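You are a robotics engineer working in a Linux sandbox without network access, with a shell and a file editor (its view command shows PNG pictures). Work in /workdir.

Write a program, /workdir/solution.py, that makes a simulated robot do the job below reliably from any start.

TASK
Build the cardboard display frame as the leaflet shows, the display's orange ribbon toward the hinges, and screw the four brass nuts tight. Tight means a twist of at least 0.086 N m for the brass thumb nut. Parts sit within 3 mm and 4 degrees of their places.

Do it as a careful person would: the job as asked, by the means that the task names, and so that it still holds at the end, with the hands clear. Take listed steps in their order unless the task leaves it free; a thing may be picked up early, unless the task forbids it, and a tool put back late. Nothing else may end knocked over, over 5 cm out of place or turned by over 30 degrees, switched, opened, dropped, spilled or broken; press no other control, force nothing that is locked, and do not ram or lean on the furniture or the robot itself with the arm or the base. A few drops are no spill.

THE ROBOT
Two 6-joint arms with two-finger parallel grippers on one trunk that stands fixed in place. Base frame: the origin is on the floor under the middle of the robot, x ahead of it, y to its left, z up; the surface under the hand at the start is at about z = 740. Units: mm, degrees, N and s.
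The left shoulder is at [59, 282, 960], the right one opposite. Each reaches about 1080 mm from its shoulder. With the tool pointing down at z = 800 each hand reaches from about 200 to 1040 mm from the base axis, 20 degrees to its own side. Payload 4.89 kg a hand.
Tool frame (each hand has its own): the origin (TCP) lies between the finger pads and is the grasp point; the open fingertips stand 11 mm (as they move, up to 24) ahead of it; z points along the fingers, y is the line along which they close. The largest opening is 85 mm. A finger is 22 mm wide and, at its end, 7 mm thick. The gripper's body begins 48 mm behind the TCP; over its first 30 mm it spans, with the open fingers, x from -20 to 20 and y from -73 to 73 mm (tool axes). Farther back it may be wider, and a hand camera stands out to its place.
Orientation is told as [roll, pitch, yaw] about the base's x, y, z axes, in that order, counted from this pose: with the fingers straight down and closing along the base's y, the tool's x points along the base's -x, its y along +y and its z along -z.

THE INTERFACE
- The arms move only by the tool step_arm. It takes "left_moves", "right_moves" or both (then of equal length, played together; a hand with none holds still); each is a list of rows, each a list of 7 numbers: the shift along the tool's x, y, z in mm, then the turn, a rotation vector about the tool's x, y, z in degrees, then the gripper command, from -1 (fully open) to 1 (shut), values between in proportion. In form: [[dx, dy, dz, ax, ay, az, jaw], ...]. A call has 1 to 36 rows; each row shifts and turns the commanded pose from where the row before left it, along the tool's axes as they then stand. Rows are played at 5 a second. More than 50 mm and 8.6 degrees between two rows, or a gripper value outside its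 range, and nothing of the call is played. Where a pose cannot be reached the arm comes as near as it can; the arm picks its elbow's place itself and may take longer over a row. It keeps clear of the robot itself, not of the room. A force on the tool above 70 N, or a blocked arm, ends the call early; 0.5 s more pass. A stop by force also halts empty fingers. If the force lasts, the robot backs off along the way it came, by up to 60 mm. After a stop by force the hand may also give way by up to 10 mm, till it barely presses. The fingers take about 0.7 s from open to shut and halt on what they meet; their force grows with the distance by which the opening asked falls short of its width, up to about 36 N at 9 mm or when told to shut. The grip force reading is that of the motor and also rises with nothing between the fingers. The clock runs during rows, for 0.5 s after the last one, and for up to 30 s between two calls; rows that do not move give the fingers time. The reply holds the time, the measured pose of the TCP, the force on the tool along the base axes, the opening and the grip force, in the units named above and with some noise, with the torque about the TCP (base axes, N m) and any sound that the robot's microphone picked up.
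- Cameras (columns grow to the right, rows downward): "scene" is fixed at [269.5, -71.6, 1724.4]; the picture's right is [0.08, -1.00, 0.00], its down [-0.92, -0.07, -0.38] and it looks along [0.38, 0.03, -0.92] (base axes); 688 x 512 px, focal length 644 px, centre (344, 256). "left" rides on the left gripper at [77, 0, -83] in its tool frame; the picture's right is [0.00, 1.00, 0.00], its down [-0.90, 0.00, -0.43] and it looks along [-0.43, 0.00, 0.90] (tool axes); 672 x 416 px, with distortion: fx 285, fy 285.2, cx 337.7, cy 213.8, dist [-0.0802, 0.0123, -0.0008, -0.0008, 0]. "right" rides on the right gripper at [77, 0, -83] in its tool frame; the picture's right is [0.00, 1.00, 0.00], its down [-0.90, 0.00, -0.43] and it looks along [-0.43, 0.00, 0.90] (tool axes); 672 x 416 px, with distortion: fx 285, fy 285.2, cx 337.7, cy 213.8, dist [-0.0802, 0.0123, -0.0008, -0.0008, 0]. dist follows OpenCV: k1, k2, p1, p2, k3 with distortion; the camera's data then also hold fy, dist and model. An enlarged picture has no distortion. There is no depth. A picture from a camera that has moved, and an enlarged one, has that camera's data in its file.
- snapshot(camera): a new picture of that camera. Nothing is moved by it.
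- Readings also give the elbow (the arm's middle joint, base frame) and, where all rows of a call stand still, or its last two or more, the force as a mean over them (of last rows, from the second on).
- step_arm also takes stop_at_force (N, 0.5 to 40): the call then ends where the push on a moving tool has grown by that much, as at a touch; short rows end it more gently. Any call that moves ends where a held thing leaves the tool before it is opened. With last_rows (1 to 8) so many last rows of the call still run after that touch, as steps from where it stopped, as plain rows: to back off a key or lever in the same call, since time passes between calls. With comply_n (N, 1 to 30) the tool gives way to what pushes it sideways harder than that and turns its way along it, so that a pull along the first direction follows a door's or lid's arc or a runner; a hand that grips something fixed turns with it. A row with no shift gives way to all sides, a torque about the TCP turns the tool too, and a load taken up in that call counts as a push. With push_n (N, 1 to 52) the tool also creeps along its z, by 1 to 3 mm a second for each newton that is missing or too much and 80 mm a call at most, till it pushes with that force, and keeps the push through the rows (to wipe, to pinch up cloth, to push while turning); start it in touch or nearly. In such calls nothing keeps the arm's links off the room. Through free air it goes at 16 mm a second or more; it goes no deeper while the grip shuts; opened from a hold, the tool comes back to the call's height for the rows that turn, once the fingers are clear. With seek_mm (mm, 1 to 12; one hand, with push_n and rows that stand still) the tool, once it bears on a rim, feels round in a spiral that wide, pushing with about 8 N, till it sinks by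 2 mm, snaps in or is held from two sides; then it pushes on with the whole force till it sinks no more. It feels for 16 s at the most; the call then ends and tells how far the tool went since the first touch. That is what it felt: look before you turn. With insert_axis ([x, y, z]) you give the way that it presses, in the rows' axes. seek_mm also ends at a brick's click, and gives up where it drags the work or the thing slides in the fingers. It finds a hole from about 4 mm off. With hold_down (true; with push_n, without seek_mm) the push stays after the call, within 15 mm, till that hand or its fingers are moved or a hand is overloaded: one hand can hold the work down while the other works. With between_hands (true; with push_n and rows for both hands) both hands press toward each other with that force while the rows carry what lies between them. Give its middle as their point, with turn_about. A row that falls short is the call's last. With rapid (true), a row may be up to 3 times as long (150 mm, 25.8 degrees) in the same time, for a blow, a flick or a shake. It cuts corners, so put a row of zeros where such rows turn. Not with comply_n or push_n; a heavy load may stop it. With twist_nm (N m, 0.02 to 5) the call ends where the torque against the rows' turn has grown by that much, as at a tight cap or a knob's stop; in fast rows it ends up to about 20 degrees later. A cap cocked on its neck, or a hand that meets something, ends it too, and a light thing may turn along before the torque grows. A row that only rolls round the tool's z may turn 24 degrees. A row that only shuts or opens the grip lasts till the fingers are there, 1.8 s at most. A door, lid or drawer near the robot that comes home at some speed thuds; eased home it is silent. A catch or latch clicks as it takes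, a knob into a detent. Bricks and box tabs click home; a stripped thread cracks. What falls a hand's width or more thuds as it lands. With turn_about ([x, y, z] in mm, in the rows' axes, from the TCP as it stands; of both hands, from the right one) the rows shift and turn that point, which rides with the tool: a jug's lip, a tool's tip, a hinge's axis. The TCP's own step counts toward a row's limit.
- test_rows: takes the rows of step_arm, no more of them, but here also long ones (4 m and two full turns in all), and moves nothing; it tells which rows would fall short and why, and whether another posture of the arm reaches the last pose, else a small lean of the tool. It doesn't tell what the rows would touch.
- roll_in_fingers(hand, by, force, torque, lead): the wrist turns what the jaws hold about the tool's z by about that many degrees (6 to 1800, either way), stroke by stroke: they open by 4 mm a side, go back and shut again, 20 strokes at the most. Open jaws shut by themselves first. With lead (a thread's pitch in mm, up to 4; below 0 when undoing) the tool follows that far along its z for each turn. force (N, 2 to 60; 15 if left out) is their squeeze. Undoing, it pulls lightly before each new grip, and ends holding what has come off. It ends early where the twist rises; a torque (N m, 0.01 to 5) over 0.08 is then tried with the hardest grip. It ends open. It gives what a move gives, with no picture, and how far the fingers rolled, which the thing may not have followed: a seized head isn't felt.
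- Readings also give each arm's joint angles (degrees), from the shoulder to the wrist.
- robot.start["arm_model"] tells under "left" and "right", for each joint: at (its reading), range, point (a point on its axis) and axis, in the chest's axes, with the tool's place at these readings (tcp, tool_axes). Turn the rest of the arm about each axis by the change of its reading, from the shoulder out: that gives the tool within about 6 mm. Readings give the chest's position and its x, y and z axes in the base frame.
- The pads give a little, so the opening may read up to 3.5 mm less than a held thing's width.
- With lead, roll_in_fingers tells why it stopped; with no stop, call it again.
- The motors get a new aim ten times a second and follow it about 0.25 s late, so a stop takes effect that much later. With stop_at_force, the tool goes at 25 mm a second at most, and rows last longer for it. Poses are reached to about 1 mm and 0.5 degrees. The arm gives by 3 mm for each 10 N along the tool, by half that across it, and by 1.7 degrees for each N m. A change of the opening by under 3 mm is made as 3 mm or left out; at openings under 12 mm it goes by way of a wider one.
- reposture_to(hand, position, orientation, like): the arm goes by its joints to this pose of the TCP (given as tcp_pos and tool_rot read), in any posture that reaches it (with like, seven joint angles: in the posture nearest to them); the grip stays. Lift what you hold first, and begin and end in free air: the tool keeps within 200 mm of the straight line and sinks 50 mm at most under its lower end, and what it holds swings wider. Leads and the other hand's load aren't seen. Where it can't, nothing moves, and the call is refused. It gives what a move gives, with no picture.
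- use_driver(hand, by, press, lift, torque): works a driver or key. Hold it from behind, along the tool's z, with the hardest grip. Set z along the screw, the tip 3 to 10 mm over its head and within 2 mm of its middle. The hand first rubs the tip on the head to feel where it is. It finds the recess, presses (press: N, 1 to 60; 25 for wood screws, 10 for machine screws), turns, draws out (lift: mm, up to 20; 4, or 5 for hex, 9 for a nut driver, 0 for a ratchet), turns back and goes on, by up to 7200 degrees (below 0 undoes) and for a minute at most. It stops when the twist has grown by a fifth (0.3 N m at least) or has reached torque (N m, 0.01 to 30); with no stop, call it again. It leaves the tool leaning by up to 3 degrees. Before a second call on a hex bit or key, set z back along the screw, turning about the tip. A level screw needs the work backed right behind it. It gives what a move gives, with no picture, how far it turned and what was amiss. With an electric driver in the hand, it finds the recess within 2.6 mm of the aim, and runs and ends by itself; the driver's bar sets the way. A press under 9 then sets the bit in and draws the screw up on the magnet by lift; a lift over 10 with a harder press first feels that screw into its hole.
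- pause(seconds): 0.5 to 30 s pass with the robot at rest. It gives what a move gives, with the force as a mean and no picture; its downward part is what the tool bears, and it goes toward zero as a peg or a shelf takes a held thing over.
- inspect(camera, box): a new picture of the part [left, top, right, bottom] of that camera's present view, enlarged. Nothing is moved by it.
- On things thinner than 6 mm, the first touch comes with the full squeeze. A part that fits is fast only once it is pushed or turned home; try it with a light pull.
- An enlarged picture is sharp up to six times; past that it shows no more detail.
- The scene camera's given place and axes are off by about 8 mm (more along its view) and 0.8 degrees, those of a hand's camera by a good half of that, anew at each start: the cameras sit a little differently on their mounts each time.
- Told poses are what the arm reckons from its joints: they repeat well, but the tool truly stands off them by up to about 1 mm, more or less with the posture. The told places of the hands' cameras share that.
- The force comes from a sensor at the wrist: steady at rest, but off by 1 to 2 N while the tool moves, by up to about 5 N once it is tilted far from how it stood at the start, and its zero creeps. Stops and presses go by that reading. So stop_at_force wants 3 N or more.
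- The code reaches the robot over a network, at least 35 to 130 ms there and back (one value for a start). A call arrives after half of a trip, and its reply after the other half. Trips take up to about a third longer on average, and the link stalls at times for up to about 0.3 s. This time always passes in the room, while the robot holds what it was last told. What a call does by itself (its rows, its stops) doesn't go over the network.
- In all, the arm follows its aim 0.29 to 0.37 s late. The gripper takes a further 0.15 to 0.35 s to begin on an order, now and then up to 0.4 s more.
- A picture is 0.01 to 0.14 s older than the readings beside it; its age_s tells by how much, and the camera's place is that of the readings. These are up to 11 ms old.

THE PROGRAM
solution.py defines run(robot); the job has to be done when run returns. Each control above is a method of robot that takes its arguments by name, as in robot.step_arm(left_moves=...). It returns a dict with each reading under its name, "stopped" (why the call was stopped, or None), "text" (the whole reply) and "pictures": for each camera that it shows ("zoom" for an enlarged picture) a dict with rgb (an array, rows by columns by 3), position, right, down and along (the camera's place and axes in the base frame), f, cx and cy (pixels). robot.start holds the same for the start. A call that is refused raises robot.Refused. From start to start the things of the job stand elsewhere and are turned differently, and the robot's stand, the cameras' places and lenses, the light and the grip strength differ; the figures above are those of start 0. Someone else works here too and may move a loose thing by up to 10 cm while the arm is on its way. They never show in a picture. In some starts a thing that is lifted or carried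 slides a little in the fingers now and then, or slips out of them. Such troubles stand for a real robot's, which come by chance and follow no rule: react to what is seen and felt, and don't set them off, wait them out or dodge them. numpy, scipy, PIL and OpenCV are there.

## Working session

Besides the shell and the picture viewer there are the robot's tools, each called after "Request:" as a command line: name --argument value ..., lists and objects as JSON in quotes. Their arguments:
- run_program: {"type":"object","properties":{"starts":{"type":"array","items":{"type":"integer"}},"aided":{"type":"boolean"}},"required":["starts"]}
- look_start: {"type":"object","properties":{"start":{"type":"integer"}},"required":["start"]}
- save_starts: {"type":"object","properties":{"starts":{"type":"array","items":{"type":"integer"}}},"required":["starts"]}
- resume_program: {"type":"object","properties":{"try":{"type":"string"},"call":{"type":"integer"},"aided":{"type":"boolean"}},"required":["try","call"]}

Start 0 reads:
t: 0.0
left_tcp_pos: [484.5, 280.9, 1072.5]
left_tool_rot: [0.0, 0.0, -0.1]
left_wrist_force: [0.0, 0.0, 0.0]
left_wrist_torque: [0.0, 0.0, 0.0]
left_grip_width: 85.1
left_grip_force: 0.1
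left_joint angles: [0.7, -8.1, 0.0, 107.9, 99.7, 90.0, 0.6]
left_elbow: [0.1, 414.1, 1381.0]
right_tcp_pos: [633.0, -217.7, 1079.7]
right_tool_rot: [0.0, 0.0, 0.0]
right_wrist_force: [0.0, 0.0, 0.0]
right_wrist_torque: [0.0, 0.0, 0.0]
right_grip_width: 85.1
right_grip_force: 0.0
right_joint angles: [6.7, 14.2, 0.0, 83.2, 97.3, 90.0, 6.7]
right_elbow: [163.2, -401.1, 1371.9]
chest position: [-0.2, 0.0, 959.9]
chest axes: [[1.0, 0.0, 0.0], [0.0, 1.0, 0.0], [0.0, 0.0, 1.0]]
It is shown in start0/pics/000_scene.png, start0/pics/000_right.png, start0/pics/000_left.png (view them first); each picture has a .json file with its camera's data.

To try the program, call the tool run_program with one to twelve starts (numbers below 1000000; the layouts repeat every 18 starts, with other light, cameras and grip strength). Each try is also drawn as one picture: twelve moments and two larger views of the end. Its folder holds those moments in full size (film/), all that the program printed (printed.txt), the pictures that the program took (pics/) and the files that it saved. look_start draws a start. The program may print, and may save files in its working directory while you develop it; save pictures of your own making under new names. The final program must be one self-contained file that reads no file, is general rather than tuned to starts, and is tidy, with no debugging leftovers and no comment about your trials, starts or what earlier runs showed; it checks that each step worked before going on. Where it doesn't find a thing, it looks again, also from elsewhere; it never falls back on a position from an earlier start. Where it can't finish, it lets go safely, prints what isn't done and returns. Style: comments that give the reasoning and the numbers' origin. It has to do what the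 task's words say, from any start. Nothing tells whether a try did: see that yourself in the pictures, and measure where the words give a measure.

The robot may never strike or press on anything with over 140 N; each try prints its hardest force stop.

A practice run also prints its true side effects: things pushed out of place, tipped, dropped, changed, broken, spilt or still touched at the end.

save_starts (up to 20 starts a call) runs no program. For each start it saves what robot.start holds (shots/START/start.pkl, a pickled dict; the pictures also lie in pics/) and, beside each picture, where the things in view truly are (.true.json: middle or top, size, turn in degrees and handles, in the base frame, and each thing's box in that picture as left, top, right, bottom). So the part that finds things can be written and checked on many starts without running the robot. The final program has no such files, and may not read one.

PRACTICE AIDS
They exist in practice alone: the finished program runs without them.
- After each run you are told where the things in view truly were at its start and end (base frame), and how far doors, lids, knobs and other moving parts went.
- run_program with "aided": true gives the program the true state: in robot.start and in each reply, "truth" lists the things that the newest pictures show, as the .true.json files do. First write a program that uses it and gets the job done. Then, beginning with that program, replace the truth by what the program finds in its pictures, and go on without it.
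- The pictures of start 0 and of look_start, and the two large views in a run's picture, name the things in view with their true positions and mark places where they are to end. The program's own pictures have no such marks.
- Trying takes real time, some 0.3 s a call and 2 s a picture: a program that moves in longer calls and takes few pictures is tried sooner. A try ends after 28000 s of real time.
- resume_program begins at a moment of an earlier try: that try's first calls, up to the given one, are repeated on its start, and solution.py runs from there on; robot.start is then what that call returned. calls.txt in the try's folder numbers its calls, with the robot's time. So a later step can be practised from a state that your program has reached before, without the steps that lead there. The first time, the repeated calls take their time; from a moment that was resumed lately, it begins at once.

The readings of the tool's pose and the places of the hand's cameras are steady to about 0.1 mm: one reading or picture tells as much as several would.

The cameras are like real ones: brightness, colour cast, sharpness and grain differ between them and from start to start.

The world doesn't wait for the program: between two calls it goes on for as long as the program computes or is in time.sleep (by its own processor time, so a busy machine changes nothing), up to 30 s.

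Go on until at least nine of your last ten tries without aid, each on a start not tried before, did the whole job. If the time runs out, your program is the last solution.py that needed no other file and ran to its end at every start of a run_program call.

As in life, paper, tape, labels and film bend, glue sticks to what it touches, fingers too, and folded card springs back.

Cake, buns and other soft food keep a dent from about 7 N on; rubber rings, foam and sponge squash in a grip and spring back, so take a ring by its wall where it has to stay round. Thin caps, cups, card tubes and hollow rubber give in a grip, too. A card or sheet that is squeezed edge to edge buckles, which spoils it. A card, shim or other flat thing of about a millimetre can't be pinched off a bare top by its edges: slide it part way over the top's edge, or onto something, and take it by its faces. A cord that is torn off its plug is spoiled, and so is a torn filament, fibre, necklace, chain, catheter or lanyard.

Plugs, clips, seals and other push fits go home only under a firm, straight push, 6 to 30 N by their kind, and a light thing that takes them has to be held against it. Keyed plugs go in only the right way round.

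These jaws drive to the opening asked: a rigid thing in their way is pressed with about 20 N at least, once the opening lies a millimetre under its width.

```bash
cd /workdir; ls -laR . | head -100; cat start0/pics/*.json
```

```text
.:
total 16
drwxr-xr-x  4 agent agent 4096 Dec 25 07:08 .
drwxr-xr-x 22 root  root  4096 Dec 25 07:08 ..
drwxr-xr-x  2 agent agent 4096 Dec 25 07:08 pics
drwxr-xr-x  3 agent agent 4096 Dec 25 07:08 start0

./pics:
total 8
drwxr-xr-x 2 agent agent 4096 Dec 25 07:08 .
drwxr-xr-x 4 agent agent 4096 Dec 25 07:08 ..

./start0:
total 12
drwxr-xr-x 3 agent agent 4096 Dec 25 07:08 .
drwxr-xr-x 4 agent agent 4096 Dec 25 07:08 ..
drwxr-xr-x 2 agent agent 4096 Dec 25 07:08 pics

./start0/pics:
total 1420
drwxr-xr-x 2 agent agent   4096 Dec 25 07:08 .
drwxr-xr-x 3 agent agent   4096 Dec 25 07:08 ..
-rw-r--r-- 1 agent agent    275 Jan  1  1970 000_left.json
-rw-r--r-- 1 agent agent 434290 Jan  1  1970 000_left.png
-rw-r--r-- 1 agent agent    276 Jan  1  1970 000_right.json
-rw-r--r-- 1 agent agent 411428 Jan  1  1970 000_right.png
-rw-r--r-- 1 agent agent    194 Jan  1  1970 000_scene.json
-rw-r--r-- 1 agent agent 578226 Jan  1  1970 000_scene.png
{"position": [407.7, 281.9, 1155.3], "right": [0.0012, 1.0, -0.0016], "down": [0.9021, -0.0005, 0.4315], "along": [0.4315, -0.0019, -0.9021], "f": 285.0, "cx": 337.7, "cy": 213.8, "fy": 285.2, "dist": [-0.0802, 0.0123, -0.0008, -0.0008, 0], "model": "radial", "age_s": 0.017}{"position": [556.2, -219.0, 1161.9], "right": [-0.0001, 1.0, -0.0009], "down": [0.9026, 0.0004, 0.4305], "along": [0.4305, -0.0008, -0.9026], "f": 285.0, "cx": 337.7, "cy": 213.8, "fy": 285.2, "dist": [-0.0802, 0.0123, -0.0008, -0.0008, 0], "model": "radial", "age_s": 0.046}{"position": [269.5, -71.6, 1724.4], "right": [0.0759, -0.9971, 0.0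], "down": [-0.9213, -0.0701, -0.3825], "along": [0.3814, 0.029, -0.924], "f": 643.8, "cx": 344.0, "cy": 256.0, "age_s": 0.047}
```

View /workdir/start0/pics/000_scene.png

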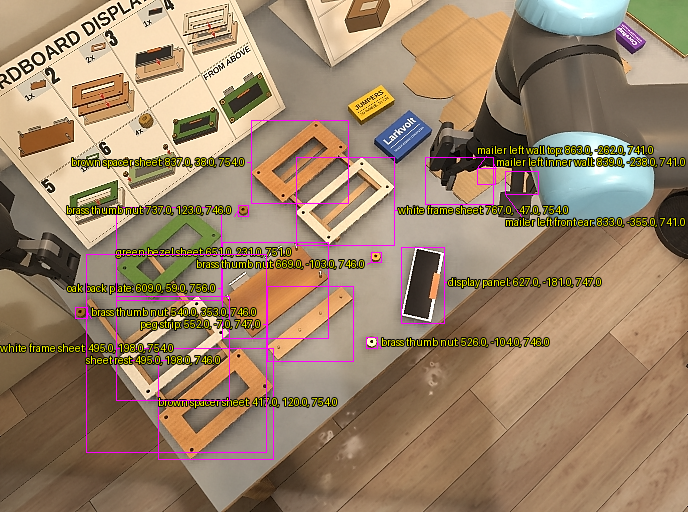

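View /workdir/start0/pics/000_right.png

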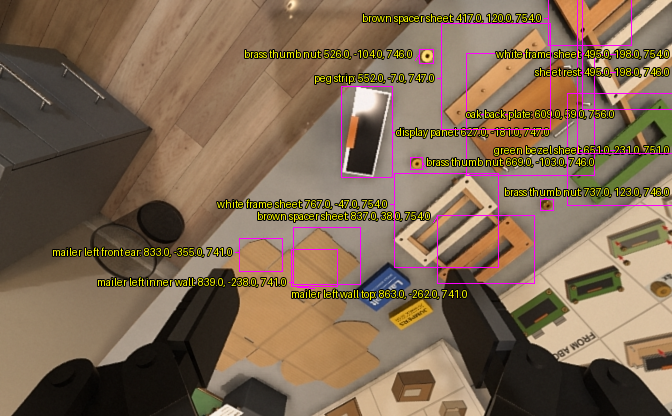

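View /workdir/start0/pics/000_left.png

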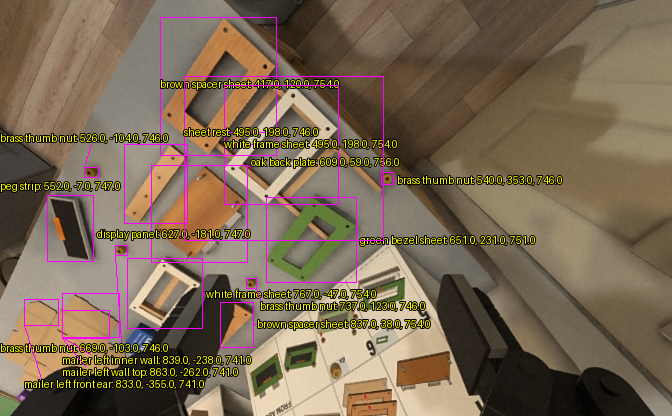

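Request:
save_starts --starts '[0,1,2,3,4,5,6,7,8,9,10,11,12,13,14,15,16,17]'

```text
shots/0: start.pkl, pics/000_scene.true.json, pics/000_right.true.json, pics/000_left.true.json
shots/1: start.pkl, pics/000_scene.true.json, pics/000_right.true.json, pics/000_left.true.json
shots/2: start.pkl, pics/000_scene.true.json, pics/000_right.true.json, pics/000_left.true.json
shots/3: start.pkl, pics/000_scene.true.json, pics/000_right.true.json, pics/000_left.true.json
shots/4: start.pkl, pics/000_scene.true.json, pics/000_right.true.json, pics/000_left.true.json
shots/5: start.pkl, pics/000_scene.true.json, pics/000_right.true.json, pics/000_left.true.json
shots/6: start.pkl, pics/000_scene.true.json, pics/000_right.true.json, pics/000_left.true.json
shots/7: start.pkl, pics/000_scene.true.json, pics/000_right.true.json, pics/000_left.true.json
shots/8: start.pkl, pics/000_scene.true.json, pics/000_right.true.json, pics/000_left.true.json
shots/9: start.pkl, pics/000_scene.true.json, pics/000_right.true.json, pics/000_left.true.json
shots/10: start.pkl, pics/000_scene.true.json, pics/000_right.true.json, pics/000_left.true.json
shots/11: start.pkl, pics/000_scene.true.json, pics/000_right.true.json, pics/000_left.true.json
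shots/12: start.pkl, pics/000_scene.true.json, pics/000_right.true.json, pics/000_left.true.json
shots/13: start.pkl, pics/000_scene.true.json, pics/000_right.true.json, pics/000_left.true.json
shots/14: start.pkl, pics/000_scene.true.json, pics/000_right.true.json, pics/000_left.true.json
shots/15: start.pkl, pics/000_scene.true.json, pics/000_right.true.json, pics/000_left.true.json
shots/16: start.pkl, pics/000_scene.true.json, pics/000_right.true.json, pics/000_left.true.json
shots/17: start.pkl, pics/000_scene.true.json, pics/000_right.true.json, pics/000_left.true.json
```

```bash
cd /workdir; ls -R shots | head -40; cat shots/0/pics/*scene*.true.json; nproc; free -g; python3 -c "import cv2,scipy,numpy,sys;print(cv2.__version__,scipy.__version__,numpy.__version__,sys.version)"; pip list 2>/dev/null
```

```text
shots:
0
1
10
11
12
13
14
15
16
17
2
3
4
5
6
7
8
9

shots/0:
pics
start.pkl

shots/0/pics:
000_left.json
000_left.png
000_left.true.json
000_right.json
000_right.png
000_right.true.json
000_scene.json
000_scene.png
000_scene.true.json

shots/1:
pics
start.pkl

shots/1/pics:
{"time_s": 0.0, "things": [{"name": "oak back plate", "centre": [609.0, 59.0, 756.0], "size": [154.0, 96.0, 32.0], "yaw": -46.0, "tilt": 0, "foot_top_z": [740.0, 772.0], "box": [222, 242, 328, 338]}, {"name": "brown spacer sheet", "centre": [417.0, 120.0, 754.0], "size": [154.0, 78.0, 4.0], "yaw": -44.0, "tilt": 0, "foot_top_z": [752.0, 756.0], "box": [158, 348, 273, 459]}, {"name": "brown spacer sheet", "centre": [837.0, 38.0, 754.0], "size": [154.0, 78.0, 4.0], "yaw": -41.0, "tilt": 0, "foot_top_z": [752.0, 756.0], "box": [251, 120, 348, 203]}, {"name": "white frame sheet", "centre": [767.0, -47.0, 754.0], "size": [154.0, 78.0, 4.0], "yaw": -42.0, "tilt": 0, "foot_top_z": [752.0, 756.0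], "box": [296, 157, 394, 245]}, {"name": "white frame sheet", "centre": [495.0, 198.0, 754.0], "size": [154.0, 78.0, 4.0], "yaw": -44.0, "tilt": 0, "foot_top_z": [752.0, 756.0], "box": [116, 296, 229, 400]}, {"name": "green bezel sheet", "centre": [651.0, 231.0, 751.0], "size": [154.0, 78.0, 4.0], "yaw": -35.0, "tilt": 6, "foot_top_z": [740.0, 762.0], "box": [116, 207, 221, 300]}, {"name": "display panel", "centre": [627.0, -181.0, 747.0], "size": [120.0, 48.0, 14.0], "yaw": 171.0, "tilt": 0, "foot_top_z": [740.0, 754.0], "box": [401, 247, 444, 323]}, {"name": "brass thumb nut", "centre": [540.0, 353.0, 746.0], "size": [16.0, 16.0, 12.0], "yaw": 153.0, "tilt": 0, "foot_top_z": [740.0, 752.0], "box": [75, 307, 87, 318]}, {"name": "brass thumb nut", "centre": [526.0, -104.0, 746.0], "size": [16.0, 16.0, 12.0], "yaw": 105.0, "tilt": 0, "foot_top_z": [740.0, 752.0], "box": [366, 337, 377, 348]}, {"name": "brass thumb nut", "centre": [669.0, -103.0, 746.0], "size": [16.0, 16.0, 12.0], "yaw": -126.0, "tilt": 0, "foot_top_z": [740.0, 752.0], "box": [371, 252, 381, 262]}, {"name": "brass thumb nut", "centre": [737.0, 123.0, 746.0], "size": [16.0, 16.0, 12.0], "yaw": -85.0, "tilt": 0, "foot_top_z": [740.0, 752.0], "box": [238, 205, 248, 216]}, {"name": "sheet rest", "centre": [495.0, 198.0, 746.0], "size": [124.0, 300.0, 12.0], "yaw": -45.0, "tilt": 0, "foot_top_z": [740.0, 752.0], "box": [86, 254, 266, 452]}, {"name": "mailer left inner wall", "centre": [839.0, -238.0, 741.0], "handles": [[822.0, -221.0, 741.0]], "moves": "turns", "axis": [0.71, 0.71, 0.0], "pivot": [860.0, -259.0, 741.0], "now": 0.0, "shut_open": [90.0, 0.0], "box": [425, 157, 493, 204]}, {"name": "peg strip", "centre": [552.0, -7.0, 747.0], "size": [152.0, 28.0, 14.0], "yaw": -45.0, "tilt": 0, "foot_top_z": [740.0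, 754.0], "box": [267, 286, 353, 361]}, {"name": "mailer left wall top", "centre": [863.0, -262.0, 741.0], "moves": "turns", "axis": [0.71, 0.71, 0.0], "pivot": [865.0, -264.0, 741.0], "now": 0.0, "shut_open": [90.0, 0.0], "box": [477, 168, 495, 184]}, {"name": "mailer left front ear", "centre": [833.0, -355.0, 741.0], "handles": [[822.0, -338.0, 741.0]], "moves": "turns", "axis": [0.71, 0.71, 0.0], "pivot": [849.0, -374.0, 741.0], "now": -0.0, "shut_open": [90.0, 0.0], "box": [505, 171, 538, 194]}]}2
               total        used        free      shared  buff/cache   available
Mem:               3           0           3           0           0           3
Swap:              0           0           0
4.12.0 1.16.1 2.3.5 3.13.15 (main, Aug  5 2026, 12:25:43) [GCC 15.3.0]
```

```bash
cd /workdir; mkdir -p dev view; cat > dev/mont.py <<'E'
import sys,cv2,numpy as np
def mont(files,out,cols=3,scale=1):
    ims=[cv2.imread(f) if isinstance(f,str) else f for f in files]
    ims=[cv2.resize(i,None,fx=scale,fy=scale,interpolation=cv2.INTER_AREA if scale<1 else cv2.INTER_CUBIC) for i in ims]
    h=max(i.shape[0] for i in ims);w=max(i.shape[1] for i in ims)
    rows=(len(ims)+cols-1)//cols
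    M=np.zeros((rows*h,cols*w,3),np.uint8)
    for k,i in enumerate(ims):
        M[k//cols*h:k//cols*h+i.shape[0],k%cols*w:k%cols*w+i.shape[1]]=i
    cv2.imwrite(out,M)
if __name__=='__main__':
    mont(sys.argv[4:],sys.argv[1],int(sys.argv[2]),float(sys.argv[3]))
E
python3 dev/mont.py view/a.png 3 1 shots/{0,1,2,3,4,5}/pics/000_scene.png
python3 dev/mont.py view/b.png 3 1 shots/{6,7,8,9,10,11}/pics/000_scene.png
python3 dev/mont.py view/c.png 3 1 shots/{12,13,14,15,16,17}/pics/000_scene.png
python3 - <<'E'
import pickle
d=pickle.load(open('shots/0/start.pkl','rb'))
for k,v in d.items():
    if k!='pictures': print(k,v)
for k,v in d['pictures'].items(): print(k,{a:(b if a!='rgb' else b.shape) for a,b in v.items()})
E
```

```text
stopped None
text t: 0.0
left_tcp_pos: [484.5, 280.9, 1072.5]
left_tool_rot: [0.0, 0.0, -0.1]
left_wrist_force: [0.0, 0.0, 0.0]
left_wrist_torque: [0.0, 0.0, 0.0]
left_grip_width: 85.1
left_grip_force: 0.1
left_joint angles: [0.7, -8.1, 0.0, 107.9, 99.7, 90.0, 0.6]
left_elbow: [0.1, 414.1, 1381.0]
right_tcp_pos: [633.0, -217.7, 1079.7]
right_tool_rot: [0.0, 0.0, 0.0]
right_wrist_force: [0.0, 0.0, 0.0]
right_wrist_torque: [0.0, 0.0, 0.0]
right_grip_width: 85.1
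right_grip_force: 0.0
right_joint angles: [6.7, 14.2, 0.0, 83.2, 97.3, 90.0, 6.7]
right_elbow: [163.2, -401.1, 1371.9]
chest position: [-0.2, 0.0, 959.9]
chest axes: [[1.0, 0.0, 0.0], [0.0, 1.0, 0.0], [0.0, 0.0, 1.0]]
t 0.0
left_tcp_pos [484.5, 280.9, 1072.5]
left_tool_rot [0.0, 0.0, -0.1]
left_wrist_force [0.0, 0.0, 0.0]
left_wrist_torque [0.0, 0.0, 0.0]
left_grip_width 85.1
left_grip_force 0.1
left_joint angles [0.7, -8.1, 0.0, 107.9, 99.7, 90.0, 0.6]
left_elbow [0.1, 414.1, 1381.0]
right_tcp_pos [633.0, -217.7, 1079.7]
right_tool_rot [0.0, 0.0, 0.0]
right_wrist_force [0.0, 0.0, 0.0]
right_wrist_torque [0.0, 0.0, 0.0]
right_grip_width 85.1
right_grip_force 0.0
right_joint angles [6.7, 14.2, 0.0, 83.2, 97.3, 90.0, 6.7]
right_elbow [163.2, -401.1, 1371.9]
chest position [-0.2, 0.0, 959.9]
chest axes [[1.0, 0.0, 0.0], [0.0, 1.0, 0.0], [0.0, 0.0, 1.0]]
arm_model {'left': {'at': [0.66, -8.13, 0.0, 107.86, 99.73, 89.96, 0.6], 'range': [[-170.0, 170.0], [-95.0, 112.0], [0.0, 0.0], [2.0, 164.0], [-66.0, 273.0], [-170.0, 170.0], [-175.0, 175.0]], 'point': [[60.0, 420.0, 0.0], [58.4, 282.0, 0.0], [58.4, 282.0, 0.0], [-0.2, 413.7, 420.7], [386.1, 409.2, 354.5], [384.7, 282.2, 354.5], [484.7, 281.0, 254.5]], 'axis': [[0.0, 0.0, -1.0], [0.0116, 0.9999, 0.0], [0.0, 0.0, 0.0], [0.0116, 0.9999, 0.0], [-0.0116, -0.9999, 0.0], [0.9999, -0.0116, 0.0001], [-0.0001, 0.0008, 1.0]], 'slides': [False, False, False, False, False, False, False], 'tcp': [484.7, 280.9, 112.5], 'tool_axes': [[-1.0, 0.0011, -0.0001], [0.0011, 1.0, -0.0008], [0.0001, -0.0008, -1.0]]}, 'right': {'at': [6.72, 14.19, 0.0, 83.16, 97.31, 90.01, 6.72], 'range': [[-170.0, 170.0], [-95.0, 112.0], [0.0, 0.0], [2.0, 164.0], [-66.0, 273.0], [-170.0, 170.0], [-175.0, 175.0]], 'point': [[60.0, -420.0, 0.0], [43.9, -282.9, 0.0],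 [43.9, -282.9, 0.0], [162.7, -400.9, 412.0], [548.8, -355.4, 361.8], [533.9, -229.3, 361.8], [633.2, -217.6, 261.7]], 'axis': [[0.0, 0.0, 1.0], [-0.117, 0.9931, 0.0], [0.0, 0.0, 0.0], [-0.117, 0.9931, 0.0], [0.117, -0.9931, 0.0], [-0.9931, -0.117, 0.0009], [-0.0008, -0.0003, -1.0]], 'slides': [False, False, False, False, False, False, False], 'tcp': [633.0, -217.6, 119.7], 'tool_axes': [[-1.0, 0.0001, 0.0008], [0.0001, 1.0, -0.0003], [-0.0008, -0.0003, -1.0]]}}
scene {'position': array([ 269.5,  -71.6, 1724.4]), 'right': array([ 0.0759, -0.9971,  0.    ]), 'down': array([-0.9213, -0.0701, -0.3825]), 'along': array([ 0.3814,  0.029 , -0.924 ]), 'f': 643.8, 'cx': 344.0, 'cy': 256.0, 'age_s': 0.047, 'rgb': (512, 688, 3)}
right {'position': array([ 556.2, -219. , 1161.9]), 'right': array([-1.e-04,  1.e+00, -9.e-04]), 'down': array([9.026e-01, 4.000e-04, 4.305e-01]), 'along': array([ 4.305e-01, -8.000e-04, -9.026e-01]), 'f': 285.0, 'cx': 337.7, 'cy': 213.8, 'fy': 285.2, 'dist': array([-0.0802,  0.0123, -0.0008, -0.0008,  0.    ]), 'model': 'radial', 'age_s': 0.046, 'rgb': (416, 672, 3)}
left {'position': array([ 407.7,  281.9, 1155.3]), 'right': array([ 0.0012,  1.    , -0.0016]), 'down': array([ 9.021e-01, -5.000e-04,  4.315e-01]), 'along': array([ 0.4315, -0.0019, -0.9021]), 'f': 285.0, 'cx': 337.7, 'cy': 213.8, 'fy': 285.2, 'dist': array([-0.0802,  0.0123, -0.0008, -0.0008,  0.    ]), 'model': 'radial', 'age_s': 0.017, 'rgb': (416, 672, 3)}
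```

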